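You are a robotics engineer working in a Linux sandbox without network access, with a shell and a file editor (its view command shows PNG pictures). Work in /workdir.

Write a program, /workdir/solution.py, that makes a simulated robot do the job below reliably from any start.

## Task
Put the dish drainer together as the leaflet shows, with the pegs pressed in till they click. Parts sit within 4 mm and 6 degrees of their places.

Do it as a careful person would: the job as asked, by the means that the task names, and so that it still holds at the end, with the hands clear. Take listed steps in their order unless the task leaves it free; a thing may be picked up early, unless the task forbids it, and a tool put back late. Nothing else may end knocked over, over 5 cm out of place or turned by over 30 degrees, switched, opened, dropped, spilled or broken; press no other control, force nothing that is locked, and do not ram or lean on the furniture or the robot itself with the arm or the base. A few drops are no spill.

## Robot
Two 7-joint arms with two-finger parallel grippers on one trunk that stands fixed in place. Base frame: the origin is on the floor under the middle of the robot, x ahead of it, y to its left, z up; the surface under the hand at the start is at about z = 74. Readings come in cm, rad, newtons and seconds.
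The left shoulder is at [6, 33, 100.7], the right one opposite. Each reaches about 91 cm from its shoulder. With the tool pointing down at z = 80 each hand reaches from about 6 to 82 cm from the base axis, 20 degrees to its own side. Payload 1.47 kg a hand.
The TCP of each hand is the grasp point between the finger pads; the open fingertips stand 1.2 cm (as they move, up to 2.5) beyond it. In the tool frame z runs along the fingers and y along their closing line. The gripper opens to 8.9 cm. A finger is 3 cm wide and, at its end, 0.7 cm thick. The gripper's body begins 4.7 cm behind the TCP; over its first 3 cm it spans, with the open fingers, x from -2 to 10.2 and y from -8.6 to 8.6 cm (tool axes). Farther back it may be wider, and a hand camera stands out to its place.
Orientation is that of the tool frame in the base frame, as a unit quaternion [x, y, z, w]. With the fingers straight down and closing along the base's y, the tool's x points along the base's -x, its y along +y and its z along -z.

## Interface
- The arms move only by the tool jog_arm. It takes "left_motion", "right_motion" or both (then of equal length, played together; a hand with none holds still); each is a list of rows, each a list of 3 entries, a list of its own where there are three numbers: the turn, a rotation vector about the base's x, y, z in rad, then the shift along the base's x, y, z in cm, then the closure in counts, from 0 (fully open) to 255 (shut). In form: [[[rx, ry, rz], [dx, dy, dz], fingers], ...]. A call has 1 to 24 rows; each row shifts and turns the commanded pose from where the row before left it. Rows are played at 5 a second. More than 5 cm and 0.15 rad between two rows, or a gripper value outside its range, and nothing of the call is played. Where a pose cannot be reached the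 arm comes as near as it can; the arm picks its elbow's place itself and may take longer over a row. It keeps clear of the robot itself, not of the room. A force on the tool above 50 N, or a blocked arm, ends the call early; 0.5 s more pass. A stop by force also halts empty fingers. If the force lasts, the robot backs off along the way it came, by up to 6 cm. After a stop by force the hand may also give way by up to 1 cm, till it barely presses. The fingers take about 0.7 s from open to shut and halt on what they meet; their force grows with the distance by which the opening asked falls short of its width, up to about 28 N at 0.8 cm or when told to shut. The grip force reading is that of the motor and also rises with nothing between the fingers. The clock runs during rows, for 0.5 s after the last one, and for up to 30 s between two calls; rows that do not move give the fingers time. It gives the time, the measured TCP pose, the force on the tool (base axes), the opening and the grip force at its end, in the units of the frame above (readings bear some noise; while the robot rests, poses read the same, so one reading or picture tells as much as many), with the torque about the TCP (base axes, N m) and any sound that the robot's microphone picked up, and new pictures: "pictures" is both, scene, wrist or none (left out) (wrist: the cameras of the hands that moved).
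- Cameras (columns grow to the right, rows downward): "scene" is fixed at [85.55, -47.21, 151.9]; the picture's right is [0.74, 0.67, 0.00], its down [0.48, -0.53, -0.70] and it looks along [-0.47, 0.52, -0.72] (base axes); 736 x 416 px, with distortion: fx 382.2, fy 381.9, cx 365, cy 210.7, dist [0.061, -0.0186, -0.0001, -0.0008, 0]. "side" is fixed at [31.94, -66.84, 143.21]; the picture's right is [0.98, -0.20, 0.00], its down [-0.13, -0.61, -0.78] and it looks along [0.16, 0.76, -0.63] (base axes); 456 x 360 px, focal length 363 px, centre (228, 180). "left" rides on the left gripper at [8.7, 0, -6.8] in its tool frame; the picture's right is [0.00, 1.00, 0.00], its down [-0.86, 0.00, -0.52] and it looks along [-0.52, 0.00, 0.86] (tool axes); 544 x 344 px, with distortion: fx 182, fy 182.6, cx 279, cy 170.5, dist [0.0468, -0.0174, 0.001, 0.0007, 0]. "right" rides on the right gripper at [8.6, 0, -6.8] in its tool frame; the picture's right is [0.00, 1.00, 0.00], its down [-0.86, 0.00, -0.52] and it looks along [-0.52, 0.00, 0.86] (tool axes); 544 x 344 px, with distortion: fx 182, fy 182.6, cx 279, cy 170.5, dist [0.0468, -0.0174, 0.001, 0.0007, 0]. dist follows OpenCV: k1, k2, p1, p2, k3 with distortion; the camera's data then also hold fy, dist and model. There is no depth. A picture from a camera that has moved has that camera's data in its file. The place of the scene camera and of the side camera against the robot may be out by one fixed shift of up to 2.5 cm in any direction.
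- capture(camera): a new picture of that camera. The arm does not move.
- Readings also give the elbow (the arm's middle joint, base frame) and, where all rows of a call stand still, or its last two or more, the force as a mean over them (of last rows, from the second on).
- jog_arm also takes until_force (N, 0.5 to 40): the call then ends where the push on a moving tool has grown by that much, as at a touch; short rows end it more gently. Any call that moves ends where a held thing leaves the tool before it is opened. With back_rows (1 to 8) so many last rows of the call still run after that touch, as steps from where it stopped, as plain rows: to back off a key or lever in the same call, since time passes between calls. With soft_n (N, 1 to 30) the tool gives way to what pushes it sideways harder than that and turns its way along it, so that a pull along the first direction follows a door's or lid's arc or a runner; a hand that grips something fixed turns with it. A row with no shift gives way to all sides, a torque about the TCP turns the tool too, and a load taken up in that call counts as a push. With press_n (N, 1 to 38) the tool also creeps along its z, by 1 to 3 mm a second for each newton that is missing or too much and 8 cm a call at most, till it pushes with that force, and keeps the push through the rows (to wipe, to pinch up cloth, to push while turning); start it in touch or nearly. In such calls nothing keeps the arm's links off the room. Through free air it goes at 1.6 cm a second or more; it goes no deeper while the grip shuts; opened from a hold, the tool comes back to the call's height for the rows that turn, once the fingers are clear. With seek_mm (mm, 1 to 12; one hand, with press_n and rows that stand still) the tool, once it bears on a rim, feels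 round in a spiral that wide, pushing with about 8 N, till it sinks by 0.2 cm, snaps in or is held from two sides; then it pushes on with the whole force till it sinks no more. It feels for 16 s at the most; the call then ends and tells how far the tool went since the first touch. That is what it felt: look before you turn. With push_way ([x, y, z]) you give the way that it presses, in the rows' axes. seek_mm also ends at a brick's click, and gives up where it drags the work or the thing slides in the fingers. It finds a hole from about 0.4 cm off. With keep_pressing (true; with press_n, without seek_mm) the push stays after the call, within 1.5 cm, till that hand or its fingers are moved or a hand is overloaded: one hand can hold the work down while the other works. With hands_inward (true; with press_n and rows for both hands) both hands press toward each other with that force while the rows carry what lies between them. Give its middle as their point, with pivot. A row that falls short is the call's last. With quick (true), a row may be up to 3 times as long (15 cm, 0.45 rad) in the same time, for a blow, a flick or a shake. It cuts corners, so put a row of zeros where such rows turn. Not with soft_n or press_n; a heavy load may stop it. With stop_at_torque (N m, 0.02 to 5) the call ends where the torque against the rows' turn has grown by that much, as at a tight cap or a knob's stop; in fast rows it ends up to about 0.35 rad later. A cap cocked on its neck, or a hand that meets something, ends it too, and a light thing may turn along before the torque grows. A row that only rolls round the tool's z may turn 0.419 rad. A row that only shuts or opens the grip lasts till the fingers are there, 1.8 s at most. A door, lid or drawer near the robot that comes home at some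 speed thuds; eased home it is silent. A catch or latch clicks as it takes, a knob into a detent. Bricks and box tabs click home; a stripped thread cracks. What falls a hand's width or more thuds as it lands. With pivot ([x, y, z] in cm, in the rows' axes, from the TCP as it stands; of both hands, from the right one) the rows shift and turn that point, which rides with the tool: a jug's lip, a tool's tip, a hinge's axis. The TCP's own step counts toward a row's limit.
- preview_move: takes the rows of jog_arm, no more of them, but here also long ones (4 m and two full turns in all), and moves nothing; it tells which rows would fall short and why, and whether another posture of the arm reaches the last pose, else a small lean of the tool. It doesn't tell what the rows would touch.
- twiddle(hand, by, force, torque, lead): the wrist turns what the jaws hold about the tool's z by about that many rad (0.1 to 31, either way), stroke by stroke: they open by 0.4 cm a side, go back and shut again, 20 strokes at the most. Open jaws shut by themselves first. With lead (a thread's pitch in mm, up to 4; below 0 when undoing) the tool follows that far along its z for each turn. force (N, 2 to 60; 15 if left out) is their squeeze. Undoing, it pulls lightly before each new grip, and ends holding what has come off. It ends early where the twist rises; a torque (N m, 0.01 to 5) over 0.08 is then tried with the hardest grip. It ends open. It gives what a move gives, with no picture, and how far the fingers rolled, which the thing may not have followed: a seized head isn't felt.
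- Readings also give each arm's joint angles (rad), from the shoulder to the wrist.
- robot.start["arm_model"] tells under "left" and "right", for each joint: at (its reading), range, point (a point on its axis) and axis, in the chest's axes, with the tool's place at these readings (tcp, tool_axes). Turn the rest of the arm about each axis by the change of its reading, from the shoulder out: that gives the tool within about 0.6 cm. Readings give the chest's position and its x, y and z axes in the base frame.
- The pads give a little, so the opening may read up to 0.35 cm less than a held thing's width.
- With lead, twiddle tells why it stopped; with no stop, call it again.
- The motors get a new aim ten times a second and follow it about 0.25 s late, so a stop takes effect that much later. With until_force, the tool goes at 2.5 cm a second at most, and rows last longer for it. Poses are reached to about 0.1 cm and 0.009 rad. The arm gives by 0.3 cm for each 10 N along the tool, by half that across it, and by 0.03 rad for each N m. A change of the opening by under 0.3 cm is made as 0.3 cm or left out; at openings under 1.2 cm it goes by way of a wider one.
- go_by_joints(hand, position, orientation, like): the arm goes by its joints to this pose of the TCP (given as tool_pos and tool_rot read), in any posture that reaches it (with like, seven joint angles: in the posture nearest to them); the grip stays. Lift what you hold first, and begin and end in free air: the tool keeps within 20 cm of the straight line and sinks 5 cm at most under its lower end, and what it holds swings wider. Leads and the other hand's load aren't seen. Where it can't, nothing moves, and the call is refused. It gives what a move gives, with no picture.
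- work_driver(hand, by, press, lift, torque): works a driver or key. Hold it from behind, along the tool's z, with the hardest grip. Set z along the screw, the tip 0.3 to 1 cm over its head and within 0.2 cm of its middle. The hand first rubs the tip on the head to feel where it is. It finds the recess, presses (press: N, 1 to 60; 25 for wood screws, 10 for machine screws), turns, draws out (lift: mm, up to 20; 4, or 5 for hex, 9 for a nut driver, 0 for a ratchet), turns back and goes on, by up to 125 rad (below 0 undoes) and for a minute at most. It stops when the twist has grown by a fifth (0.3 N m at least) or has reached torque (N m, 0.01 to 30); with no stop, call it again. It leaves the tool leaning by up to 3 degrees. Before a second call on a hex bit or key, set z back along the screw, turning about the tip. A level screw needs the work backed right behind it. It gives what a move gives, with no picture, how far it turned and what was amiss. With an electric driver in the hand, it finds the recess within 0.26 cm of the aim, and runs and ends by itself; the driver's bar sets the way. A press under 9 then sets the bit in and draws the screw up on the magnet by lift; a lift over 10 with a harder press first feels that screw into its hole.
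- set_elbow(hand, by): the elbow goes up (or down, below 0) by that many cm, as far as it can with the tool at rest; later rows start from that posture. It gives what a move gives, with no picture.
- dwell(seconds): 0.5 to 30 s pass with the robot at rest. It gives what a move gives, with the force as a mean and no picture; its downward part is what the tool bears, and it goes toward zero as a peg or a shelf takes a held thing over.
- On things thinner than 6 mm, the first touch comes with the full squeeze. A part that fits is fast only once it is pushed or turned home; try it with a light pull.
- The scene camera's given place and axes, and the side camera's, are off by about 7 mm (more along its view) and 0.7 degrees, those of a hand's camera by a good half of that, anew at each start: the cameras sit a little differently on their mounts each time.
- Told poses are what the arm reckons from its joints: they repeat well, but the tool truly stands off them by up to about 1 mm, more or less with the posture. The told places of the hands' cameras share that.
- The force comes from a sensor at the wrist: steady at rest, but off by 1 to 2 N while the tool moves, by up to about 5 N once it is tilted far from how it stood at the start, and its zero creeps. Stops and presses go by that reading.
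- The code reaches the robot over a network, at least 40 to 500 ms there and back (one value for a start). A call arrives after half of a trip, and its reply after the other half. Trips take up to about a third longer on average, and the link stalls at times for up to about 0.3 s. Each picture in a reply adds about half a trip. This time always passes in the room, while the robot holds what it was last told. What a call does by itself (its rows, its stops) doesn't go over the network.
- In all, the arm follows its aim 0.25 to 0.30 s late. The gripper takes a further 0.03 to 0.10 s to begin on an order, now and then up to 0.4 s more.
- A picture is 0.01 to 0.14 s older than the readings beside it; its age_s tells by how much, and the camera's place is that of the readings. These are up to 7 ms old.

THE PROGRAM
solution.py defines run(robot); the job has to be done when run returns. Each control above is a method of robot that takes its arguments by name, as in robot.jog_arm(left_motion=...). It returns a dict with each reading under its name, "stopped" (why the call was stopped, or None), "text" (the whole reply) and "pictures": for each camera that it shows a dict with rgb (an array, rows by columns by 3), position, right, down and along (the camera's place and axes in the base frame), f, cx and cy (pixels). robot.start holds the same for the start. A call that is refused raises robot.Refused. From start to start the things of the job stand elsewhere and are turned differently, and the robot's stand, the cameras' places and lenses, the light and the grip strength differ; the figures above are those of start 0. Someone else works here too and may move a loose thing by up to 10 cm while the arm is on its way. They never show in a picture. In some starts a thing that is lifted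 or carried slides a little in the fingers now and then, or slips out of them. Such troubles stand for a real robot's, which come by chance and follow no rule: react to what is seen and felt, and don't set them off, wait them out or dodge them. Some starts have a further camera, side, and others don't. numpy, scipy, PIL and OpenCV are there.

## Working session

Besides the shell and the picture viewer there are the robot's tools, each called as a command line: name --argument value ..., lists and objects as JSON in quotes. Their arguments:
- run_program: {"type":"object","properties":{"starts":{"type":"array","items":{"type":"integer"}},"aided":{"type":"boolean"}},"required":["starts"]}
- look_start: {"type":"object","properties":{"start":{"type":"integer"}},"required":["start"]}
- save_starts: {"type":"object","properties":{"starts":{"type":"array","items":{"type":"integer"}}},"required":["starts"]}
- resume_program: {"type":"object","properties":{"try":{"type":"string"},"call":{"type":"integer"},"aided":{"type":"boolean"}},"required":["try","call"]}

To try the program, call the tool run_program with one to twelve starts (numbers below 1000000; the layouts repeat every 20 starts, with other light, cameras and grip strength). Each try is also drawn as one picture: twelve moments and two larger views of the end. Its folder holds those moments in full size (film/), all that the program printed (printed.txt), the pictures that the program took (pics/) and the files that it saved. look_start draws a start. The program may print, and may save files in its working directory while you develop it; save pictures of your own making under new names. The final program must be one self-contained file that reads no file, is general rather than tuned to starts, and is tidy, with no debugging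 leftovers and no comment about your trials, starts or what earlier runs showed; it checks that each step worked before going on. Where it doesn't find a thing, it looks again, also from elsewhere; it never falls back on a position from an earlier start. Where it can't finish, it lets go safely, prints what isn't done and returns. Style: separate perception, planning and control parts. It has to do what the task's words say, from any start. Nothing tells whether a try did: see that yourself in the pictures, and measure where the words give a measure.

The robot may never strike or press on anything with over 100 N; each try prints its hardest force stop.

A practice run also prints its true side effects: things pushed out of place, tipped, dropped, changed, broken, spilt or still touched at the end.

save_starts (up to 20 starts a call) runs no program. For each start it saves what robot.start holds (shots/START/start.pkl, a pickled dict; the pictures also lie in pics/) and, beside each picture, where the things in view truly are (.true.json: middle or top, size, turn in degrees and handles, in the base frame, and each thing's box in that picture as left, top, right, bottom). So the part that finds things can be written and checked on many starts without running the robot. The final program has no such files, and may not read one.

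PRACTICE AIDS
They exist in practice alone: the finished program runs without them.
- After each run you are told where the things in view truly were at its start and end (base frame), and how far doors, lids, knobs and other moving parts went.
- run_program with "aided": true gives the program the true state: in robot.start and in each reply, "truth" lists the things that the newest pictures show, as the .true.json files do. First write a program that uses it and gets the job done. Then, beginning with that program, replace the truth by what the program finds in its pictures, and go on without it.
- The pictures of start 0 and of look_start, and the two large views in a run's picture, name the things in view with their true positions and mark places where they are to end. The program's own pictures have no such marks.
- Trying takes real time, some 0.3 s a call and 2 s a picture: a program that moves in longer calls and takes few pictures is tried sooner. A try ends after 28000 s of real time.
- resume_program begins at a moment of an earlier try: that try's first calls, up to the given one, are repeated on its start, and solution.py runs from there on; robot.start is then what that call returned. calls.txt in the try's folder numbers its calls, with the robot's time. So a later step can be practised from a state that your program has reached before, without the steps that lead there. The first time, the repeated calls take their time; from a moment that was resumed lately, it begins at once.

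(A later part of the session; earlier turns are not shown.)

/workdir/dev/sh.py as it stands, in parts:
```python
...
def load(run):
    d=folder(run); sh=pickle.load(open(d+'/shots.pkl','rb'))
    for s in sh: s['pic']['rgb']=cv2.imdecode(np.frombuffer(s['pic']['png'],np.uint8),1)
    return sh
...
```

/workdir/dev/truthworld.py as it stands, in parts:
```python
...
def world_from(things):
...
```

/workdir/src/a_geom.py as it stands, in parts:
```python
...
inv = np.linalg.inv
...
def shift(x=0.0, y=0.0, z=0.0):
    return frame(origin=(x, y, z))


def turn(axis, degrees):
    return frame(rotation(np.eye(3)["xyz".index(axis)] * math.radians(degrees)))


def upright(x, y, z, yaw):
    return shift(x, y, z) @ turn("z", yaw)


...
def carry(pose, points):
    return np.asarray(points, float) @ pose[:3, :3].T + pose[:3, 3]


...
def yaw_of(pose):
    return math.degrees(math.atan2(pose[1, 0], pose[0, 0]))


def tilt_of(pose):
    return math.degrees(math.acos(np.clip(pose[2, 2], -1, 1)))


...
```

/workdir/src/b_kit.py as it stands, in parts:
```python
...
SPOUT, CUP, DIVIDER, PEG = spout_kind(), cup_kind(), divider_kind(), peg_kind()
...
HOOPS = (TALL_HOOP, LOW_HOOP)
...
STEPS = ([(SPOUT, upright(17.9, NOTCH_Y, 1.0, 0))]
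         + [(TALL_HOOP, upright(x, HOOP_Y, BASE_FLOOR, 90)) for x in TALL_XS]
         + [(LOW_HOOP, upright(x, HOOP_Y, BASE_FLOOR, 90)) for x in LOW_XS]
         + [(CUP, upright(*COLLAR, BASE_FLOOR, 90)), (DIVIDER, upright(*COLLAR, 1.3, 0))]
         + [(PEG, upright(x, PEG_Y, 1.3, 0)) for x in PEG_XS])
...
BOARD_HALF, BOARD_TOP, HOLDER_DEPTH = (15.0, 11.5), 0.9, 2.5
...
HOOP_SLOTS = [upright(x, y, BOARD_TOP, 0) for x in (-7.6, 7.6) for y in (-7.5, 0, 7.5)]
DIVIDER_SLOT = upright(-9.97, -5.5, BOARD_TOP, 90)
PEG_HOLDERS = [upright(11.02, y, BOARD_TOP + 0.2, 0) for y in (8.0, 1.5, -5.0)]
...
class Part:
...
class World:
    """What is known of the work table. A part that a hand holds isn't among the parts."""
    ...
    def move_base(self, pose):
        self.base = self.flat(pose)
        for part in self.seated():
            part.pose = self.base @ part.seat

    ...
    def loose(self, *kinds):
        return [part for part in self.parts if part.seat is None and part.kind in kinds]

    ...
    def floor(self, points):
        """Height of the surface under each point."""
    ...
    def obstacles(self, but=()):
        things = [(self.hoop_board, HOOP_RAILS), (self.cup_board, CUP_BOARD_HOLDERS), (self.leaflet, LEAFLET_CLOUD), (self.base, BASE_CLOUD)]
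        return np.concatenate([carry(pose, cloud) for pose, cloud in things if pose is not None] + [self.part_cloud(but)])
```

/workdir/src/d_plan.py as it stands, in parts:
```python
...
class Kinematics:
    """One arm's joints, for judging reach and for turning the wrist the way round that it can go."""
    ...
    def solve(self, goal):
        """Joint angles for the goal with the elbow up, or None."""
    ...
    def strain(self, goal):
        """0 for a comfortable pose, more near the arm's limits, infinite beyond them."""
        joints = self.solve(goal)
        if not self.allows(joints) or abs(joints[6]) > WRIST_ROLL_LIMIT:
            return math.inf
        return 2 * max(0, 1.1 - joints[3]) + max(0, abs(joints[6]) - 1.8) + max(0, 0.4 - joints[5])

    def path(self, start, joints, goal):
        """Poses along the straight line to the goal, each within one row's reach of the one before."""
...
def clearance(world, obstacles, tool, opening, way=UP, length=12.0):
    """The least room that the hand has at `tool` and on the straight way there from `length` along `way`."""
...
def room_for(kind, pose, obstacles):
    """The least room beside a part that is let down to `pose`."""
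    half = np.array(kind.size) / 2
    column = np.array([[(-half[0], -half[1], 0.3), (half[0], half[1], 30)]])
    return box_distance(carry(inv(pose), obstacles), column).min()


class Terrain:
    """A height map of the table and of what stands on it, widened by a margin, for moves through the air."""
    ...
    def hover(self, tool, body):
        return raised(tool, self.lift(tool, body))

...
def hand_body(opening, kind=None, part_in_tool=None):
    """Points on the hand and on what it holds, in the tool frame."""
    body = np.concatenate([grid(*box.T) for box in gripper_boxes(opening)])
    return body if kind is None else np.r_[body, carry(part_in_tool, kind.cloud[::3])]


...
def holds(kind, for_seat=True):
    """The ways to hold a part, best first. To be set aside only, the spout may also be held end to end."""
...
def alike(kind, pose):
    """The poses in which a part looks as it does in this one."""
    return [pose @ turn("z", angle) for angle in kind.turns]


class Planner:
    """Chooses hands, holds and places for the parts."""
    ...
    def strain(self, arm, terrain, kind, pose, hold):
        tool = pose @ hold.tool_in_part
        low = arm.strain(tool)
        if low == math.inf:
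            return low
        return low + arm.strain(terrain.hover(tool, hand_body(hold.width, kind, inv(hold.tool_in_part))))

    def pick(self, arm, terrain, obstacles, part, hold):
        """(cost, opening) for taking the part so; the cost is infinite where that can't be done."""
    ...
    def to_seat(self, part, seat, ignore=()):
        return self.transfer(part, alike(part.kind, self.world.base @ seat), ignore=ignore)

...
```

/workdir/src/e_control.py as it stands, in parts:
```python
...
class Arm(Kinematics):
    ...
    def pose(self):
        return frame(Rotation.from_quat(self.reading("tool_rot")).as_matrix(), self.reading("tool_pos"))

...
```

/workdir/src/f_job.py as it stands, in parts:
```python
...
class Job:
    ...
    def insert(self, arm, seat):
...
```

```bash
        dbg_world(world)  #DBG

    def overview(self):
        """The rough poses of the base and of the boards."""
        world, views = self.world, []
        for spots in self.OVERVIEWS:
            tag('over')  #DBG
            for arm in self.arms.values():
                poses = [looking_at((x, y * arm.side, world.table), 46, azimuth * arm.side, off) for (x, y), azimuth, off in spots]
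                views += self.tour(arm, [Terrain(world).hover(pose, arm.body) for pose in poses])
                learn_table([view for view in views if view.camera is arm.camera], world.table)
            survey = Survey(views, world.table, *WORK_AREA, 1.0, 22)
            bases, boards = find_rectangles(survey, "base", BASE_HALF, 2, 1), find_rectangles(survey, "wood", BOARD_HALF, 1, 2)
            world.leaflet = find_leaflet(views, world.table)
            if bases and len(boards) == 2 and world.leaflet is not None:
                break
        if not bases or len(boards) < 2:
            raise Trouble("the base and the two boards weren't all found")
        return bases[0], boards

    def calibrate(self, arm):
        world, views = self.world, []
        for count in (7, 5):
            tag('calib')  #DBG
            views += self.around(arm, carry(world.base, [(5, 0, 2), (-5, 0, 2)]), 22, count, (20, 45, -8))
            base = calibrate(views, orient_base(views, world.base))
            if base is not None:
                world.move_base(base)
                return
        raise Trouble(f"the {arm.hand} camera couldn't be calibrated on the base")

    def inspect_board(self, arm, board):
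        """Measures a board, tells which of the two it is, and finds its parts."""
        world = self.world
        tag('board')  #DBG
        views = self.around(arm, [carry(board, (0, 0, 3))], 32, 5, (15, 25))
        fit = fit_board(views, board)
        dbg('board', fit.matched, fit.sought, fit.pose[:3, 3], yaw_of(fit.pose))  #DBG
        if fit.share < 0.4:
            raise Trouble("a board isn't where it was")
        board = world.flat(fit.pose)
        if world.cup_board is None:
            ways = [pose for pose in (board, board @ turn("z", 180)) if len(parts_in_holders(views, pose, [PEG], PEG_HOLDERS)) > 1]
        else:
            ways = [facing_like(board, world.cup_board)] if gap(board, world.cup_board) < 15 else []
        if not ways:
            world.hoop_board = board
            world.parts += parts_in_holders(views, board, HOOPS, HOOP_SLOTS)
            return
        world.cup_board = board = ways[0]
        world.parts += parts_in_holders(views, board, [PEG], PEG_HOLDERS) + parts_in_holders(views, board, [DIVIDER], [DIVIDER_SLOT])
        self.find_free_parts(views, board[:2, 3], 27)

    def find_free_parts(self, views, centre, radius):
        for kind in self.missing():
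            fit = find_free(views, self.world, kind, centre, radius) if kind in (CUP, SPOUT) else None
            if fit:
                self.world.parts.append(Part(kind, fit.pose))

    def search_table(self):
        """Looks over the work area, piece by piece, for parts that are still missing."""
        for spot in grid((40, 58), (-12, -36, 12, 36), (self.world.table,)):
            if self.missing():
                tag('search')  #DBG
                self.find_free_parts(self.around(self.nearest(spot), [spot], 32, 4, (15, 25)), spot[:2], 18)

    def measure_part(self, part, views):
        """Updates a loose part's pose from close views."""
        world = self.world
        if part.in_holder:
            fit = fit_upright(views, part.kind, part.pose, world.part_cloud([part]))
        else:
            fit = fit_free(views, world, part.kind, part.pose, world.obstacles([part]))
        dbg_part(' part', part, fit)  #DBG
        latest = part_marks(views[-1], part.kind, fit.pose, 0.25, world.obstacles([part]), part.kind.size[2] - 3)
        dbg('   latest', (abs(latest.errors(fit.pose)) < 1.2).sum(), latest.sought)  #DBG
        if fit.share < 0.45 or fit.matched < 12:
            raise Trouble(f"the {part.kind.name} isn't where it was")
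        part.pose = fit.pose

    def measure_base(self, arm, views, reaches=(1.0, 0.5, 0.25)):
        world = self.world
        fit = fit_base(views, world.base, world.free_bores(), world.part_cloud(), arm.load and carry(arm.held, arm.load.cloud), reaches)
        dbg(' base', D['tag'], fit.matched, fit.sought, (inv(world.base) @ fit.pose)[:3, 3], round(yaw_of(inv(world.base) @ fit.pose), 2), fit.doubt[2:], dbg_base(fit.pose))  #DBG
        if fit.share < 0.45 or fit.matched < 15:
            raise Trouble("the base isn't where it was")
        world.move_base(fit.pose)

    def measure_load(self, arm, view):
        """Updates how the part sits in the hand."""
        fit = fit_in_hand(view, arm.load, arm.held)
        dbg_held(arm, fit)  #DBG
        arm.hold = Hold(inv(fit.pose), arm.hold.width)

    def confirm(self, arm, part):
        """Checks that a part that was let go stands where it should."""
        world = self.world
        tag('out')  #DBG
        views = [arm.look()]
        for count in (3, 0):
            fit = fit_upright(views, part.kind, part.pose, world.part_cloud([part]))
            dbg_part(' out', part, fit)  #DBG
            if fit.share > 0.5 and fit.matched > 10 and norm(carry(fit.pose, part.kind.middle) - carry(part.pose, part.kind.middle)) < 0.5:
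                return True
            tag('again')  #DBG
            views += self.around(arm, [carry(part.pose, part.kind.middle)], 20, count)
        return False


class Job:
    """Fits the parts one by one, checking each, and looks the table over again when something goes wrong."""
    TROUBLES_PER_STEP = 6
    INNER_PECKS = [(0.14, 0), (0, 0.14), (-0.14, 0), (0, -0.14)]
    OUTER_PECKS = ring(0.27, 0, 8)[:, :2]

    def __init__(self, robot):
        self.link = Link(robot)
        self.arms = {hand: Arm(self.link, hand) for hand in ("left", "right")}
        self.world = World()
        self.planner = Planner(self.world, self.arms)
        self.lookout = Lookout(self.world, self.arms)
        self.surveyed = False

    def run(self):
        for number, (kind, seat) in enumerate(STEPS):
            if not self.accomplish(kind, seat):
                print("Not fitted:", ", ".join(kind.name for kind, _ in STEPS[number:]))
                break
        self.finish()

    def accomplish(self, kind, seat):
        """Does one of the leaflet's steps. True if it was done."""
        for _ in range(self.TROUBLES_PER_STEP):
            try:
                if not self.surveyed:
                    self.lookout.survey()
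                    self.surveyed = True
                self.fit(kind, seat)
                return True
            except Trouble as trouble:
                print(f"Fitting the {kind.name}: {trouble}.")
                dbg_trouble(self, trouble)  #DBG
                self.surveyed = False
        return False

    def finish(self):
        try:
            for arm in self.arms.values():
                if arm.load:
                    self.put_away(arm)
            tag('end')  #DBG
            self.lookout.around(self.arms["right"], [carry(self.world.base, (0, 0, 4))], 30, 3)  #DBG
            if self.lookout.active:
                self.lookout.park(self.lookout.active)
        except Trouble as trouble:
            print(f"Clearing the hands: {trouble}.")

    def fit(self, kind, seat):
        world, planner = self.world, self.planner
        for arm in self.arms.values():
            if arm.load is kind and arm.hold.width == kind.width:
                target = planner.best_target(arm, alike(kind, world.base @ seat))
                if target is not None:
                    return self.insert(arm, inv(world.base) @ target)
            if arm.load:
                self.put_away(arm)
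        for _ in range(3):
            plans = [(planner.to_seat(part, seat), part) for part in world.loose(kind)]
            if not plans:
                raise Trouble("it wasn't found")
            if any(plan for plan, _ in plans):
                plan, part = min((entry for entry in plans if entry[0]), key=lambda entry: entry[0].cost)
                return self.insert(self.take(part, plan), inv(world.base) @ plan.target)
            way_out = planner.make_way(plans[0][1], seat)
            if way_out is None:
                break
            self.put_down(self.take(*way_out), way_out[1].target)
        raise Trouble("it can't be brought to its place")

    def take(self, part, plan):
        """Picks the part up. Returns the arm that holds it."""
        arm, hold, kind, lookout = self.arms[plan.hand], plan.hold, part.kind, self.lookout
        dbg_step(self, part, plan)  #DBG
        views = []
        if kind in (CUP, SPOUT, DIVIDER):
            tag('see')  #DBG
            views = lookout.around(arm, [carry(part.pose, kind.middle)], 17, 3, (30,))
            lookout.measure_part(part, views)

        def before(distance):
            return shift(*(distance * hold.way(part.pose))) @ part.pose @ hold.tool_in_part

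        terrain, body = Terrain(self.world), hand_body(plan.opening)
        clear = next((distance for distance in range(4, 20) if terrain.lift(before(distance), body) == 0), 20)
        arm.open_to(plan.opening)
        if not lookout.go(arm, before(clear)):
            raise Trouble(f"the hand didn't get to the {kind.name}")
        tag('pre')  #DBG
        views.append(arm.look())
        lookout.measure_part(part, views)
        arm.settle(before(clear), tolerance=0.15)
        try:
            if arm.slide(before(0)[:3, 3] - arm.pose[:3, 3], 0.6, until_force=4):
                raise Trouble(f"the hand met something on its way to the {kind.name}")
            tag('at')  #DBG
            views.append(arm.look())
            lookout.measure_part(part, views)
            arm.settle(before(0), tolerance=0.06)
            arm.open_to(0)
            dbg(' grip', arm.opening, arm.reading('gripper_force'), arm.reading('contact_force'))  #DBG
            if abs(arm.opening - hold.width) > GRIP_TOLERANCE:
                arm.open_to(plan.opening)
                raise Trouble(f"the fingers missed the {kind.name}")
        except Trouble:
            arm.slide(clear * hold.way(part.pose), 1.5)
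            raise
        self.world.parts.remove(part)
        arm.load, arm.hold = kind, Hold(inv(gripped(kind, inv(hold.tool_in_part), inv(arm.pose) @ part.pose)), hold.width)
        tag('lift')  #DBG
        arm.slide(3.5 * UP, 0.7)
        lookout.measure_load(arm, arm.look())
        return arm

    def let_go(self, arm, part):
        """Leaves the load where it is, as `part`."""
        hold = arm.hold
        arm.open_to(hold.release)
        self.world.parts.append(part)
        arm.slide(5 * hold.way(part.pose), 1.0)

    def put_down(self, arm, target):
        """Sets the cup or the spout down on a free spot."""
        self.lookout.go(arm, raised(target @ arm.hold.tool_in_part, 1.0))
        arm.feel_down(2.5)
        self.let_go(arm, Part(arm.load, target))

    def put_away(self, arm):
        """Frees the hand: its load goes into a holder or on to a free spot."""
        target = self.planner.resting_place(arm)
        if target is None:
            raise Trouble(f"there is no place to put the {arm.load.name} down")
        if arm.load in (CUP, SPOUT):
            return self.put_down(arm, target)
        self.lookout.go(arm, raised(target @ arm.hold.tool_in_part, HOLDER_DEPTH + 1.5))
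        self.lookout.measure_load(arm, arm.look())
        if not any(self.peck(arm, target, HOLDER_DEPTH, offset) for offset in [(0, 0), *self.INNER_PECKS, *self.OUTER_PECKS]):
            raise Trouble(f"the {arm.load.name} doesn't go into its holder")
        self.let_go(arm, Part(arm.load, target, in_holder=True))

    @staticmethod
    def height(arm, target):
        return (arm.pose @ arm.held)[2, 3] - target[2, 3]

    def is_in(self, arm, target):
        """True if the load is down at the target; a peg stops short of that till it is pressed."""
        return self.height(arm, target) < (0.8 if arm.load is PEG else 0.25)

    def peck(self, arm, target, entry, offset, seek=False):
        """Lets the load down from a little beside the target. True if it went in; else it is lifted again."""
        arm.settle(shift(*offset) @ raised(target, entry + 0.5) @ arm.hold.tool_in_part, arm.held[:3, 3])
        met = arm.feel_down(min(entry + 1.0, 2.9))
        dbg_in(arm, target, offset)  #DBG
        if met and seek and not self.is_in(arm, target):
            arm.seek()
            dbg_in(arm, target, 'seek'); dbg('   ', self.link.readings['text'][:260])  #DBG
        if entry > 3 and self.height(arm, target) < entry - 1.0:
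            arm.feel_down(self.height(arm, target) + 0.5, step=0.4)
            dbg_in(arm, target, 'on')  #DBG
        if not self.is_in(arm, target) and self.height(arm, target) < entry - 0.15:
            arm.feel_down(self.height(arm, target) + 0.3, force=8, step=0.15)
            dbg_in(arm, target, 'push')  #DBG
        if self.is_in(arm, target):
            return True
        arm.slide((entry + 0.5 - self.height(arm, target)) * UP, 0.5)
        return False

    def press(self, arm, target):
        """Presses a peg till it clicks."""
        for force in (16, 22, 28):
            arm.feel_down(self.height(arm, target) + 1.0, force=force, step=0.1)
            dbg_in(arm, target, force)  #DBG
            if self.link.readings.get("heard") or self.height(arm, target) < 0.1:
                return
        raise Trouble("the peg didn't click")

    def insert(self, arm, seat):
        world, lookout, kind = self.world, self.lookout, arm.load
        seek = kind in (SPOUT, CUP)
        rounds = [[((0, 0), seek)] + [(offset, False) for offset in self.INNER_PECKS],
                  [((0, 0), True)] + [(offset, False) for offset in self.OUTER_PECKS]]
        for pecks in rounds:
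            self.aim(arm, seat)
            for offset, seek in pecks:
                if self.peck(arm, world.base @ seat, kind.entry, offset, seek):
                    return self.fasten(arm, seat)
        tag('stuck'); arm.look()  #DBG
        self.put_away(arm)
        raise Trouble("it doesn't go into its place")

    def aim(self, arm, seat):
        """Measures the base and the load, and brings the load close over its seat."""
        world, lookout = self.world, self.lookout
        tag('hover')  #DBG
        views = lookout.tour(arm, [view_of_base(arm, Terrain(world), arm.body, world.base, world.base @ seat @ arm.hold.tool_in_part)])
        lookout.measure_base(arm, views)
        lookout.measure_load(arm, views[0])
        lookout.go(arm, raised(world.base @ seat @ arm.hold.tool_in_part, arm.load.entry + 1.5))
        tag('near')  #DBG
        views.append(arm.look())
        lookout.measure_base(arm, views)
        lookout.measure_load(arm, views[1])

    def fasten(self, arm, seat):
        """Presses the load home where that is needed, lets go, and checks that it stays."""
        world, kind = self.world, arm.load
        if kind is PEG:
            self.press(arm, world.base @ seat)
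        tag('in')  #DBG
        view = arm.look()
        dbg_basefit(self, arm, view)  #DBG
        part = Part(kind, world.base @ seat, seat)
        self.let_go(arm, part)
        if not self.lookout.confirm(arm, part):
            dbg('UNCONFIRMED')  #DBG


def run(robot):
    Job(robot).run()
E
python3 - <<'E'
def sub(f,a,b,n=1):
    s=open(f).read(); assert a in s,(f,a); open(f,'w').write(s.replace(a,b,n))
sub('/workdir/src/c_perception.py','def fit_base(views, base, bores, cloud, load=None, reaches=(1.0, 0.5, 0.25)):','def fit_base(views, base, bores, cloud, load, reaches):')
sub('/workdir/src/b_kit.py','BOARD_HALF, BOARD_TOP, HOLDER_TOP = (15.0, 11.5), 0.9, 3.3','BOARD_HALF, BOARD_TOP, HOLDER_DEPTH = (15.0, 11.5), 0.9, 2.5')
E
cat > dev/hooks.py <<'E'
import pickle,traceback,io
np.set_printoptions(precision=2,suppress=True,linewidth=220)
D=dict(tag='',step='',shots=[],truth=[],all={},calls=0,t=0,log=[],echo=False,early=[])
def dbg(*a):
    s=' '.join(str(round(float(x),3) if isinstance(x,(float,np.floating)) else x) for x in a); D['log'].append(s)
    if D['echo']: print(s)
def tag(t): D['tag']=t
def dbg_call(link,control,arguments):
    D['calls']+=1; r=link.readings; D['t']=r['time']
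    if r.get('heard'): dbg('  HEARD',r['heard'],'call',D['calls'],D['tag'])
    if r['stopped'] and 'as much as was asked' not in r['stopped']: dbg('  STOP',D['calls'],D['tag'],r['stopped'][:230],r['left_opening'],r['right_opening'],r['left_tool_pos'],r['right_tool_pos'])
def dbg_shot(arm,p):
    D['calls']+=1; q={k:v for k,v in p.items() if k!='rgb'}; q['png']=cv2.imencode('.png',p['rgb'])[1].tobytes()
    D['shots'].append(dict(tag=D['step']+D['tag'],hand=arm.hand,pic=q,truth=D['truth'],tool=arm.pose,opening=arm.opening,held=arm.held if arm.load else None,kind=arm.load and arm.load.name,call=D['calls']))
    if D['tag'] in('over','calib','board','rebase','search'): D['early'].extend(D['truth'])
    for t in D['truth']:
        if t['name'] not in KN or t['name'] in('cutlery cup','drain spout'):
            o=D['all'].get(t['name']); c=np.array(t.get('centre') or t.get('top') or [0,0,0])
            if o is not None and norm(o[0]-c)>0.8 and not (arm.load and KN.get(t['name'],[0])[0] is arm.load) and not o[1]: dbg('  MOVED',t['name'],o[0],c,t.get('yaw'),t.get('tilt'),D['step']+D['tag'],'call',D['calls'])
            D['all'][t['name']]=(c,bool(arm.load and KN.get(t['name'],[0])[0] is arm.load))
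def true_of(kind,pose):
    c=[t for t in D['truth'] if t['name'] in KN and KN[t['name']][0] is kind]; mid=carry(pose,kind.middle)
    return min(c,key=lambda t:norm(np.array(t['centre'])-mid)) if c else None
def brief(kind,pose):
    t=true_of(kind,pose)
    if t is None: return 'T-'
    d=np.array(t['centre'])-carry(pose,kind.middle); per=360 if kind is SPOUT else 180
    return f"T d={(d@pose[:3,:3]).round(2)} yaw={0 if kind is PEG else (t['yaw']+KN[t['name']][1]-yaw_of(pose)+per/2)%per-per/2:.1f} tilt={t.get('tilt')}/{tilt_of(pose):.1f}"+(' BAD' if norm(d)>0.35 else '')
def dbg_base(pose):
    for t in D['truth']:
        if t['name']=='drainer base': return f"T d={((np.array(t['centre'][:2])-pose[:2,3])@pose[:2,:2]).round(2)} yaw={(t['yaw']-yaw_of(pose)+180)%360-180:.1f}"
    return ''
def dbg_world(w):
    D['truth']=D['early'][::-1]; D['early']=[]; dbg('WORLD t',D['t'],len(w.parts),'base',dbg_base(w.base))
    for p in w.parts:
        if p.seat is None: dbg('  ',p.kind.name,p.pose[:3,3],brief(p.kind,p.pose))
    if D['truth'] and w.leaflet is not None:
        t=world_from(D['truth']).leaflet; dbg('   leaflet',None if t is None else (inv(t)@w.leaflet)[:2,3])
def dbg_part(s,part,fit): dbg(s,D['tag'],fit.matched,fit.sought,carry(inv(part.pose)@fit.pose,part.kind.middle)-part.kind.middle,brief(part.kind,fit.pose))
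def dbg_fits(held,k,*f):
    fits=[f[0],max(f[1],key=lambda x:x.matched*x.share)]
    D['fits']=' '.join(f"| {f.matched}/{f.sought} {carry(inv(held)@f.pose,k.middle)-k.middle} {np.degrees(rotvec(inv(held)@f.pose))[:2].round(1)}" for f in fits)
def dbg_held(arm,fit):
    dbg(' held',D['tag'],round(arm.opening,2),'prior',brief(arm.load,arm.pose@arm.held),D['fits'],'->',brief(arm.load,arm.pose@fit.pose))
def dbg_step(job,part,plan):
    D['step']=f"{len(job.world.seated())}{part.kind.name[:3]}_"
    dbg('==',D['step'],plan.hand,f"cost {plan.cost:.1f} lean {180-tilt_of(plan.hold.tool_in_part):.0f} w {plan.hold.width} t {D['t']} call {D['calls']}")
def dbg_in(arm,target,what):
    dbg(' in',np.array(what),(inv(target)@arm.pose@arm.held)[:3,3],'call',D['calls'])
def dbg_basefit(job,arm,view):
    w=job.world; fit=fit_base([view],w.base,w.free_bores(),w.part_cloud(),carry(arm.held,arm.load.cloud),(0.5,0.25))
    dbg(' basein',fit.matched,fit.sought,(inv(w.base)@fit.pose)[:3,3],round(yaw_of(inv(w.base)@fit.pose),2),dbg_base(fit.pose))
def dbg_trouble(job,trouble): dbg('TROUBLE',D['step']+D['tag'],trouble,'call',D['calls']); D['step']+='R'
class Spy:
    def __init__(s,r): s.r=r; s.start=r.start; s.Refused=r.Refused
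    def __getattr__(s,n): return getattr(s.r,n)
    def capture(s,**k):
        r=s.r.capture(**k); D['truth']=r.get('truth') or []; return r
_run=run
def run(robot):
    try: _run(Spy(robot))
    except Exception: dbg(traceback.format_exc()); raise
    finally:
        dbg('END t',D['t'],'calls',D['calls'],'pics',len(D['shots']))
        pickle.dump(D['shots'],open('shots.pkl','wb')); open('log.txt','w').write('\n'.join(D['log'])+'\n')
E
sed -i "s/^CAM=/D['echo']=True\nCAM=/" dev/off.py; ./build.sh; python3 -m pyflakes solution.py 2>/dev/null | head; python3 dev/t4.py 0 1 4 7 8 9
```

```text
1870 solution.py
0 spo:r0/1.8 tal:l20/0.0 tal:l20/0.0 tal:l20/0.0 tal:l20/0.0 low:l20/0.0 low:l20/0.0 cup:r0/0.0 div:r0/0.6 peg:r30/2.3 peg:r10/0.6 peg:r0/0.1 6.9
1 spout:NONE tal:l22/1.0 tal:l28/1.4 tal:l20/0.0 tal:l20/0.0 low hoop:NONE low:l10/1.8 cup:NONE divider:NONE peg:r20/1.0 peg:r20/1.0 peg:r20/1.0 75.0
4 [aside spout r w3.4 1.3 [ 0.   -3.94]] spo:r10/0.8 tal:l20/0.0 tal:l20/0.0 tal:l20/0.0 tal:l20/0.0 low:l20/0.2 low:l22/0.3 cup:r0/0.0 div:r0/0.6 peg:r10/0.2 peg:r0/0.0 peg:r0/0.0 20.1
7 spo:r0/1.3 tal:l20/0.0 tal:l20/0.0 tal:l20/0.1 tal:l20/0.1 low:l20/0.2 low:l22/0.3 cup:r10/0.7 div:r0/0.6 peg:l20/1.6 peg:r20/1.0 peg:r10/0.8 11.1
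8 [aside cup r w5.6 0.0 [-1.94  0.89]] spo:r0/0.2 tal:l20/0.0 tal:l20/0.0 tal:l20/0.0 tal:l20/0.0 low:l20/0.0 low:l20/0.1 cup:r10/0.2 div:r10/1.5 peg:r20/1.1 peg:r10/0.2 peg:r0/0.1 6.7
9 [aside spout r w5.4 1.7 [0.   7.89]] spo:r0/0.2 tal:l22/0.2 tal:l20/0.1 tal:l20/0.0 tal:l20/0.0 low:l20/0.0 low:l20/0.0 cup:r0/0.0 div:r0/0.6 peg:r0/0.0 peg:r0/0.0 peg:r0/0.0 3.7
```

```bash
cd /workdir; cat > /tmp/t.py <<'E'
import glob,json,pickle,time,sys
exec(''.join(open(f).read() for f in [sys.argv[1]+'/a_geom.py',sys.argv[1]+'/b_kit.py',sys.argv[1]+'/d_plan.py','dev/truthworld.py']))
np.set_printoptions(precision=2,suppress=True,linewidth=200)
st=pickle.load(open(f'shots/1/start.pkl','rb'))
w=world_from([t for f in glob.glob(f'shots/1/pics/*.true.json') for t in json.load(open(f))['things']])
print('base',w.base[:2,3],yaw_of(w.base),'leaflet',w.leaflet[:2,3],yaw_of(w.leaflet),'cupboard',w.cup_board[:2,3], 'hoopboard',w.hoop_board[:2,3])
A={h:Kinematics(st,h) for h in('left','right')}; P=Planner(w,A); print([a.shoulder for a in A.values()])
for kind,seat in STEPS:
    p=[p for p in w.parts if p.kind is kind and p.seat is None][0]; g=P.to_seat(p,seat)
    print(kind.name,p.pose[:3,3],round(yaw_of(p.pose)),(w.base@seat)[:2,3],g and (g.hand,round(g.cost,1),round(180-tilt_of(g.hold.tool_in_part))))
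    p.seat=seat; w.move_base(w.base)
E
python3 /tmp/t.py /tmp/src_v1; python3 /tmp/t.py src | tail -12
```

```text
Traceback (most recent call last):
  File "/tmp/t.py", line 6, in <module>
    print('base',w.base[:2,3],yaw_of(w.base),'leaflet',w.leaflet[:2,3],yaw_of(w.leaflet),'cupboard',w.cup_board[:2,3], 'hoopboard',w.hoop_board[:2,3])
                                                       ~~~~~~~~~^^^^^^
TypeError: 'NoneType' object is not subscriptable
Traceback (most recent call last):
  File "/tmp/t.py", line 6, in <module>
    print('base',w.base[:2,3],yaw_of(w.base),'leaflet',w.leaflet[:2,3],yaw_of(w.leaflet),'cupboard',w.cup_board[:2,3], 'hoopboard',w.hoop_board[:2,3])
                                                       ~~~~~~~~~^^^^^^
TypeError: 'NoneType' object is not subscriptable
```

look_start --start 1

```text
time: 0.0
left_tool_pos: [44.15, 67.8, 99.42]
left_tool_rot: [0.0, 1.0, 0.0, 0.0]
left_contact_force: [0.0, 0.0, 0.0]
left_wrist_torque: [0.0, 0.0, 0.0]
left_opening: 8.87
left_gripper_force: 0.1
left_joint angles: [-0.679, 0.14, -0.065, 1.794, 0.009, 1.21, 2.395]
left_elbow: [13.0, 39.09, 128.99]
right_tool_pos: [42.53, -18.33, 107.59]
right_tool_rot: [0.0, 1.0, 0.0, 0.0]
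right_contact_force: [0.0, 0.0, 0.0]
right_wrist_torque: [0.0, 0.0, 0.0]
right_opening: 8.87
right_gripper_force: 0.0
right_joint angles: [1.445, -0.48, -0.834, 2.011, -0.351, 1.475, -2.435]
right_elbow: [8.6, -43.79, 128.29]
chest position: [-0.0, 0.0, 100.69]
chest axes: [[1.0, 0.0004, 0.0], [-0.0004, 1.0, 0.0], [0.0, 0.0, 1.0]]
pictures: runs/009_start1/pics/000_scene.png, runs/009_start1/pics/000_right.png, runs/009_start1/pics/000_left.png, runs/009_start1/pics/000_side.png
```

View /workdir/runs/009_start1/pics/000_scene.png

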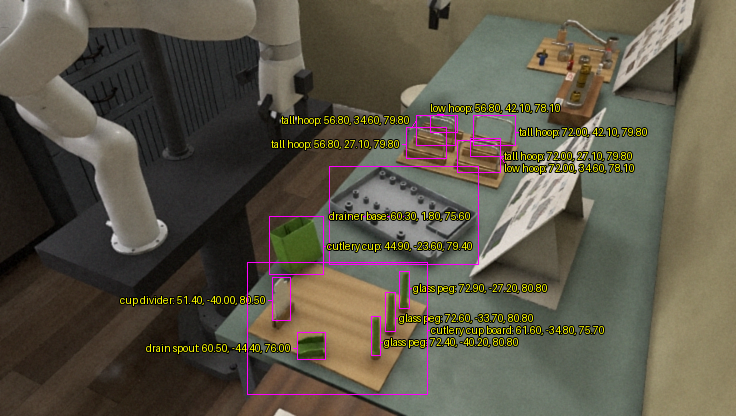

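```bash
cd /workdir; sed -i "s/,'leaflet',w.leaflet\[:2,3\],yaw_of(w.leaflet)//" /tmp/t.py; python3 /tmp/t.py /tmp/src_v1; python3 /tmp/t.py src | tail -12
```

```text
Traceback (most recent call last):
  File "/tmp/t.py", line 6, in <module>
    print('base',w.base[:2,3],yaw_of(w.base),'cupboard',w.cup_board[:2,3], 'hoopboard',w.hoop_board[:2,3])
                                                                                       ~~~~~~~~~~~~^^^^^^
TypeError: 'NoneType' object is not subscriptable
Traceback (most recent call last):
  File "/tmp/t.py", line 6, in <module>
    print('base',w.base[:2,3],yaw_of(w.base),'cupboard',w.cup_board[:2,3], 'hoopboard',w.hoop_board[:2,3])
                                                                                       ~~~~~~~~~~~~^^^^^^
TypeError: 'NoneType' object is not subscriptable
```

```bash
cd /workdir; sed -i "s/, 'hoopboard',w.hoop_board\[:2,3\]//" /tmp/t.py; python3 /tmp/t.py /tmp/src_v1; python3 /tmp/t.py src | tail -12; python3 - <<'E'
import pickle,numpy as np
np.set_printoptions(precision=2,suppress=True,linewidth=200)
m=pickle.load(open('shots/1/start.pkl','rb'))['arm_model']['right']
for k in m: print(k,np.array(m[k]).round(2).tolist() if not isinstance(m[k],str) else m[k])
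E
```

```text
base [60.3  1.8] -14.999999999999998 cupboard [ 61.6 -34.8]
[array([  5.99,  33.  , 100.69]), array([  6.01, -33.  , 100.69])]
spout [ 60.5 -44.4  74.9] -148 [76.17 -8.15] None
tall hoop [72.  42.1 74.9] 0 [48.04  8.19] ('left', np.float64(1.0), 22)
tall hoop [72.  27.1 74.9] 0 [51.51  7.26] ('left', np.float64(1.4), 28)
tall hoop [56.8 34.6 74.9] 0 [54.99  6.33] ('left', np.float64(0.0), 20)
tall hoop [56.8 27.1 74.9] 0 [58.47  5.4 ] ('left', np.float64(0.0), 20)
low hoop [72.  34.6 74.9] 0 [61.95  4.46] None
low hoop [56.8 42.1 74.9] 0 [65.42  3.53] ('left', np.float64(1.8), 10)
cup [ 44.9  -23.6   74.65] -112 [72.21  2.96] None
divider [ 51.4 -40.   74.9] -92 [72.21  2.96] None
peg [ 72.9 -27.2  75.1] 88 [47.26 -2.44] ('right', np.float64(1.0), 20)
peg [ 72.6 -33.7  75.1] 88 [55.47 -4.64] ('right', np.float64(1.0), 20)
peg [ 72.4 -40.2  75.1] 88 [63.68 -6.84] ('right', np.float64(1.0), 20)
spout [ 60.5 -44.4  74.9] -148 [76.17 -8.15] None
tall hoop [72.  42.1 74.9] 0 [48.04  8.19] ('left', np.float64(1.0), 22)
tall hoop [72.  27.1 74.9] 0 [51.51  7.26] ('left', np.float64(1.4), 28)
tall hoop [56.8 34.6 74.9] 0 [54.99  6.33] ('left', np.float64(0.0), 20)
tall hoop [56.8 27.1 74.9] 0 [58.47  5.4 ] ('left', np.float64(0.0), 20)
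low hoop [72.  34.6 74.9] 0 [61.95  4.46] None
low hoop [56.8 42.1 74.9] 0 [65.42  3.53] ('left', np.float64(1.8), 10)
cup [ 44.9  -23.6   74.65] -112 [72.21  2.96] None
divider [ 51.4 -40.   74.9] -92 [72.21  2.96] None
peg [ 72.9 -27.2  75.1] 88 [47.26 -2.44] ('right', np.float64(1.0), 20)
peg [ 72.6 -33.7  75.1] 88 [55.47 -4.64] ('right', np.float64(1.0), 20)
peg [ 72.4 -40.2  75.1] 88 [63.68 -6.84] ('right', np.float64(1.0), 20)
at [1.44, -0.48, -0.83, 2.01, -0.35, 1.47, -2.44]
range [[-3.05, 3.05], [-2.02, 2.06], [-3.05, 3.05], [-0.05, 3.16], [-3.05, 3.05], [-1.66, 3.11], [-3.05, 3.05]]
point [[6.0, -33.0, 0.0], [6.0, -33.0, 0.0], [4.3, -46.44, 25.98], [8.55, -43.83, 27.61], [36.75, -23.29, 31.57], [36.75, -23.29, 31.57], [42.53, -18.35, 21.87]]
axis [[0.0, 0.0, 1.0], [-0.99, 0.13, 0.0], [-0.06, -0.46, 0.89], [-0.58, 0.74, 0.34], [0.76, 0.65, -0.1], [-0.65, 0.76, 0.0], [0.0, 0.0, -1.0]]Traceback (most recent call last):
  File "<stdin>", line 4, in <module>
numpy._core._exceptions._UFuncOutputCastingError: Cannot cast ufunc 'multiply' output from dtype('float64') to dtype('bool') with casting rule 'same_kind'
```

```bash
cd /workdir; ls shots; cat > /tmp/t.py <<'E'
import glob,json,pickle,time,sys
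exec(''.join(open(f).read() for f in ['src/a_geom.py','src/b_kit.py','src/d_plan.py','dev/truthworld.py']))
np.set_printoptions(precision=1,suppress=True,linewidth=200)
def d(p): return '      --       ' if p is None else f"{p[0,3]:5.1f},{p[1,3]:5.1f},{yaw_of(p):4.0f}"
for s in range(10):
    w=world_from([t for f in glob.glob(f'shots/{s}/pics/*.true.json') for t in json.load(open(f))['things']])
    g=lambda k:([p.pose for p in w.parts if p.kind is k]+[None])[0]
    hs=[p.pose for p in w.parts if p.kind in HOOPS]
    hb=w.hoop_board if w.hoop_board is not None else (upright(*np.mean([h[:3,3] for h in hs],0),yaw_of(hs[0])) if len(hs)==6 else None)
    print(s,'base',d(w.base),'hb',d(hb),'cb',d(w.cup_board),'leaf',d(w.leaflet),'cup',d(g(CUP)),'spout',d(g(SPOUT)),'div',d(g(DIVIDER)))
E
python3 /tmp/t.py
```

```text
0
1
2
3
4
5
6
7
8
9
0 base  45.8,  7.8,-165 hb  49.1, 46.4,  -6 cb  50.2,-24.7,   3 leaf  69.0,  5.5,   3 cup  35.3,-16.4, 134 spout  53.1,-31.5,  34 div  40.5,-30.7, -87
1 base  60.3,  1.8, -15 hb  64.4, 34.6,   0 cb  61.6,-34.8,  -2 leaf       --        cup  44.9,-23.6,-112 spout  60.5,-44.4,-148 div  51.4,-40.0, -92
2 base  46.2, -8.8,-104 hb  50.8, 27.4,   3 cb  44.8,-43.6,   2 leaf  67.6,-15.4,  -7 cup  32.3,-42.2,-170 spout  49.6,-32.8, -67 div  35.1,-49.5, -88
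3 base  48.8, -8.8,  88 hb  51.9, 25.5,  -4 cb       --        leaf  71.2, -8.6,   2 cup  38.1,-32.6, -66 spout  53.6,-49.1,-119 div  40.8,-46.5, -93
4 base  48.6,  4.2, -88 hb  46.1, 38.4,  -3 cb  46.9,-28.4,   0 leaf  65.1,  4.4,   1 cup  37.4,-21.8,  41 spout  41.5,-36.7,  -6 div  36.9,-34.0, -90
5 base  38.5,  0.8, -91 hb  44.5, 32.1,   5 cb  39.6,-39.1,   4 leaf  58.1, -8.7,  -2 cup  52.0,-51.2,  32 spout  29.6,-34.0,  11 div  30.0,-45.4, -86
6 base  51.3, -9.1, -34 hb  54.9, 27.0,  -3 cb  52.5,-41.6,  -2 leaf  74.0,-10.2,   5 cup  47.8,-32.6,-177 spout  57.4,-50.7, -23 div  42.4,-46.7, -92
7 base  47.1,  9.9, 162 hb  44.8, 45.9, -13 cb  46.8,-22.6,   7 leaf  68.1,  7.2,   1 cup  56.1,-32.6, 179 spout  39.0, -9.3,  -2 div  37.5,-29.2, -83
8 base  50.8, 12.5, -87 hb  51.0, 45.4,  10 cb  51.5,-23.5,   0 leaf       --        cup  49.1, -9.4,  66 spout  53.4,-32.3,-127 div  41.5,-29.0, -90
9 base  41.0,-10.2,-161 hb  41.5, 31.3,   0 cb  41.5,-38.5,   0 leaf  62.0, -8.7,   2 cup  41.4,-43.2, -27 spout  58.7,-36.9,  87 div  31.5,-44.0, -90
```

```bash
cd /workdir; cat > dev/gen.py <<'E'
import glob,json,pickle,time,sys
exec(''.join(open('/workdir/'+f).read() for f in ['src/a_geom.py','src/b_kit.py','src/d_plan.py','dev/truthworld.py']))
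np.set_printoptions(precision=1,suppress=True,linewidth=200)
st=pickle.load(open('/workdir/shots/1/start.pkl','rb'))
def rect(p,h): return ((float(p[0,3]),float(p[1,3])),(2.*h[0],2.*h[1]),yaw_of(p))
def hit(a,b): return cv2.rotatedRectangleIntersection(a,b)[0]!=0
def layout(seed,far=False):
    r=np.random.default_rng(seed); U=r.uniform
    x,y=U(56,62) if far else U(40,62),U(-11,12)
    while True:
        w=World(unknown=0); w.base=upright(x+U(-3,2),y+U(-2,2),74,U(-180,180))
        w.hoop_board=upright(x+U(-2,4),y+U(31,39),74,U(-12,12)); w.cup_board=upright(x+U(-2,3),y-U(31,39),74,U(-7,7))
        w.leaflet=upright(x+U(18,22),y+U(-7,2),74,U(-7,7))
        b=rect(w.base,(16.5,11))
        if not any(hit(b,q) for q in (rect(w.hoop_board,BOARD_HALF),rect(w.cup_board,BOARD_HALF),rect(w.leaflet@shift(10),(10,21)))): break
    for k,s in zip(r.permutation([0,0,0,0,1,1]),HOOP_SLOTS): w.parts.append(Part(HOOPS[k],w.hoop_board@s,in_holder=True))
    w.parts+=[Part(PEG,w.cup_board@s,in_holder=True) for s in PEG_HOLDERS]+[Part(DIVIDER,w.cup_board@DIVIDER_SLOT,in_holder=True)]
    for k in (CUP,SPOUT):
        while True:
            p=w.cup_board@upright(U(-16,17),U(-13,15),0,U(-180,180)); p[2,3]=w.floor(carry(p,k.cloud)).max()
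            if room_for(k,p,w.obstacles())>0.6 and not hit(rect(p,np.array(k.size)/2),b) and p[2,3]<75 : break
        w.parts.append(Part(k,p))
    return w
def real(s):
    w=world_from([t for f in glob.glob(f'/workdir/shots/{s}/pics/*.true.json') for t in json.load(open(f))['things']]); w.unknown=0
    if w.cup_board is None: w.cup_board=[p for p in w.parts if p.kind is DIVIDER][0].pose@inv(DIVIDER_SLOT@turn('z',180))
    if s==1: w.leaflet=upright(79,0,74,0); w.hoop_board=upright(64.4,34.6,74,0)
    return w
def simulate(w):
    P=Planner(w,{h:Kinematics(st,h) for h in('left','right')}); out=[]; t0=time.time()
    for kind,seat in STEPS:
        if not w.loose(kind): out.append('--'); continue
        for k in range(3):
            part,g,direct=P.next_move(kind,seat) or (w.loose(kind)[0],None,True)
            if direct: break
            out.append(f'[aside {part.kind.name} {g.hand[0]} w{g.hold.width}]'); part.pose=g.target
        if g is None or not direct: out.append(kind.name+':NONE')
        elif g.cost>1.9: out.append(f"{kind.name[:3]}:{g.hand[0]}{180-tilt_of(g.hold.tool_in_part):.0f}/w{g.hold.width}/{g.cost:.1f}")
        part.seat=seat; w.move_base(w.base)
    return ' '.join(out)+f' {time.time()-t0:.0f}s'
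if __name__=='__main__':
    for a in sys.argv[1:]:
        w=real(int(a[1:])) if a[0]=='r' else layout(int(a[1:]),a[0]=='f')
        print(a,w.base[:2,3],round(yaw_of(w.base)),simulate(w),flush=True)
E
cat > /tmp/t.py <<'E'
import sys; sys.path.insert(0,'/workdir/dev')
from gen import *
w=real(1); A={h:Kinematics(st,h) for h in('left','right')}; P=Planner(w,A)
for kind,seat in STEPS:
    p=w.loose(kind)[0]
    if kind in (SPOUT,DIVIDER,CUP):
        ob,te=w.obstacles([p]),Terrain(w,[p])
        for h in holds(kind):
          for hand,a in A.items():
            for t in alike(kind,w.base@seat):
                tool=t@h.tool_in_part; hv=te.hover(tool,hand_body(h.width,kind,inv(h.tool_in_part))); j=a.solve(tool); j2=a.solve(hv)
                if j is not None and j[3]>0.5 and abs(h.tool_in_part[2,3]-holds(kind)[0].tool_in_part[2,3])<9 and (kind is not SPOUT or hand=='right'):
                    print(kind.name,hand,'lean',round(180-tilt_of(h.tool_in_part)),'cost',round(h.cost,1),'el',j[[3,5,6]],None if j2 is None else j2[[3,5]],'room',round(clearance(w,ob,tool,h.release),2),'pick',P.pick(a,te,ob,p,h)[0], a.strain(p.pose@h.tool_in_part))
    p.seat=seat; w.move_base(w.base)
E
python3 /tmp/t.py | awk '!s[$1 $2 $4 $8 $9 $10 $11]++' | cut -c1-150 | head -60
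```

```text
spout right lean 10 cost 0.2 el [ 0.8  1.  -2.5] [0.8 1.1] room 0.51 pick inf 0
spout right lean 10 cost 0.7 el [0.8 1.  0.7] [0.8 1.1] room 0.51 pick inf 0.7093298497707667
spout right lean 20 cost 1.0 el [ 1.2  0.7 -2.3] [1.2 0.8] room 0.26 pick inf 0
spout right lean 20 cost 1.4 el [1.2 0.7 0.9] [1.2 0.8] room 0.26 pick inf 0.7864872329788504
spout right lean 30 cost 2.2 el [ 1.3  0.5 -2. ] [1.4 0.6] room 0.0 pick inf 0
spout right lean 30 cost 2.6 el [1.3 0.5 1.2] [1.4 0.6] room 0.0 pick inf 0.8235947553040848
spout right lean 30 cost 2.9 el [ 1.4  0.5 -2. ] [1.4 0.6] room 0.0 pick inf 0
spout right lean 30 cost 3.2 el [1.4 0.5 1.2] [1.4 0.6] room 0.0 pick 2.0474570667113596 0.8202864460270429
spout right lean 38 cost 3.6 el [ 1.4  0.5 -1.7] [1.4 0.5] room 0.0 pick inf 0.1055211479020639
spout right lean 38 cost 3.9 el [ 1.4  0.5 -1.6] [1.4 0.5] room 0.0 pick inf 0.14526854820125124
spout right lean 38 cost 4.0 el [1.4 0.5 1.5] [1.4 0.5] room 0.0 pick inf 0.929291296424944
spout right lean 38 cost 4.6 el [1.4 0.5 1.5] [1.5 0.5] room 0.0 pick inf 1.004607582541371
cup left lean 20 cost 1.0 el [ 0.6  1.3 -1.6] None room 1.86 pick 0 0
cup right lean 20 cost 1.0 el [ 1.  1. -1.] [0.8 1.1] room 1.82 pick 1.427148072245339 0.7209281160373553
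cup left lean 20 cost 1.0 el [0.6 1.3 1.5] None room 1.86 pick inf inf
cup right lean 20 cost 1.0 el [1.  1.  2.1] [0.8 1.1] room 1.82 pick 0 0
cup left lean 30 cost 2.2 el [ 0.7  1.3 -1.7] None room 1.75 pick 0 0
cup right lean 30 cost 2.2 el [ 1.2  0.8 -1.3] [1.1 0.9] room 1.73 pick 1.6051750636933417 0.8105647678873156
cup left lean 30 cost 2.2 el [0.7 1.3 1.4] None room 1.75 pick inf inf
cup right lean 30 cost 2.2 el [1.2 0.8 1.9] [1.1 0.9] room 1.73 pick 0 0
cup left lean 30 cost 2.5 el [ 0.6  1.4 -1.7] None room 2.0 pick 0 0
cup left lean 30 cost 2.5 el [0.6 1.4 1.4] None room 2.0 pick inf inf
cup left lean 38 cost 3.6 el [ 0.6  1.4 -1.8] None room 1.7 pick 0 0
cup right lean 38 cost 3.6 el [ 1.3  0.7 -1.5] [1.2 0.8] room 1.7 pick 1.706117837672339 0.8611514521197605
cup left lean 38 cost 3.6 el [0.6 1.4 1.4] None room 1.7 pick inf inf
cup right lean 38 cost 3.6 el [1.3 0.7 1.7] [1.2 0.8] room 1.7 pick 0 0
divider left lean 10 cost 0.2 el [1.1 1.  0.2] [0.7 1.3] room 0.0 pick inf inf
divider left lean 10 cost 0.2 el [ 1.1  1.  -3. ] [0.8 1.3] room 0.0 pick inf inf
divider left lean 20 cost 1.0 el [1.4 0.7 0.2] [1.2 0.9] room 0.0 pick inf inf
divider right lean 20 cost 1.0 el [1. 1. 1.] [0.6 1.3] room 0.0 pick 0.19081101193189864 0.12171838392579981
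divider left lean 20 cost 1.0 el [ 1.4  0.7 -2.9] [1.2 0.9] room 0.0 pick inf inf
divider right lean 20 cost 1.0 el [ 1.   1.  -2.2] [0.7 1.3] room 0.0 pick 0 0
divider left lean 30 cost 2.2 el [1.6 0.4 0.4] [1.5 0.6] room 0.0 pick inf inf
divider right lean 30 cost 2.2 el [1.2 0.8 1.2] [1. 1.] room 0.0 pick 0.5689880934532332 0.31781218031375746
divider left lean 30 cost 2.2 el [ 1.6  0.4 -2.8] [1.5 0.6] room 0.0 pick inf inf
divider right lean 30 cost 2.2 el [ 1.2  0.8 -2. ] [1. 1.] room 0.0 pick 0 0
divider right lean 30 cost 2.5 el [1.2 0.8 1.2] [1.1 1. ] room 0.0 pick 0.5604605357506247 0.3129319004661404
divider left lean 38 cost 3.6 el [1.7 0.2 0.7] [1.7 0.4] room 0.0 pick inf inf
divider right lean 38 cost 3.6 el [1.3 0.7 1.4] [1.2 0.9] room 0.0 pick 0.8238035646703845 0.44784992284167546
divider left lean 38 cost 3.6 el [ 1.7  0.2 -2.5] [1.7 0.4] room 0.0 pick inf inf
divider right lean 38 cost 3.6 el [ 1.3  0.7 -1.7] [1.2 0.9] room 0.0 pick 0 0
```

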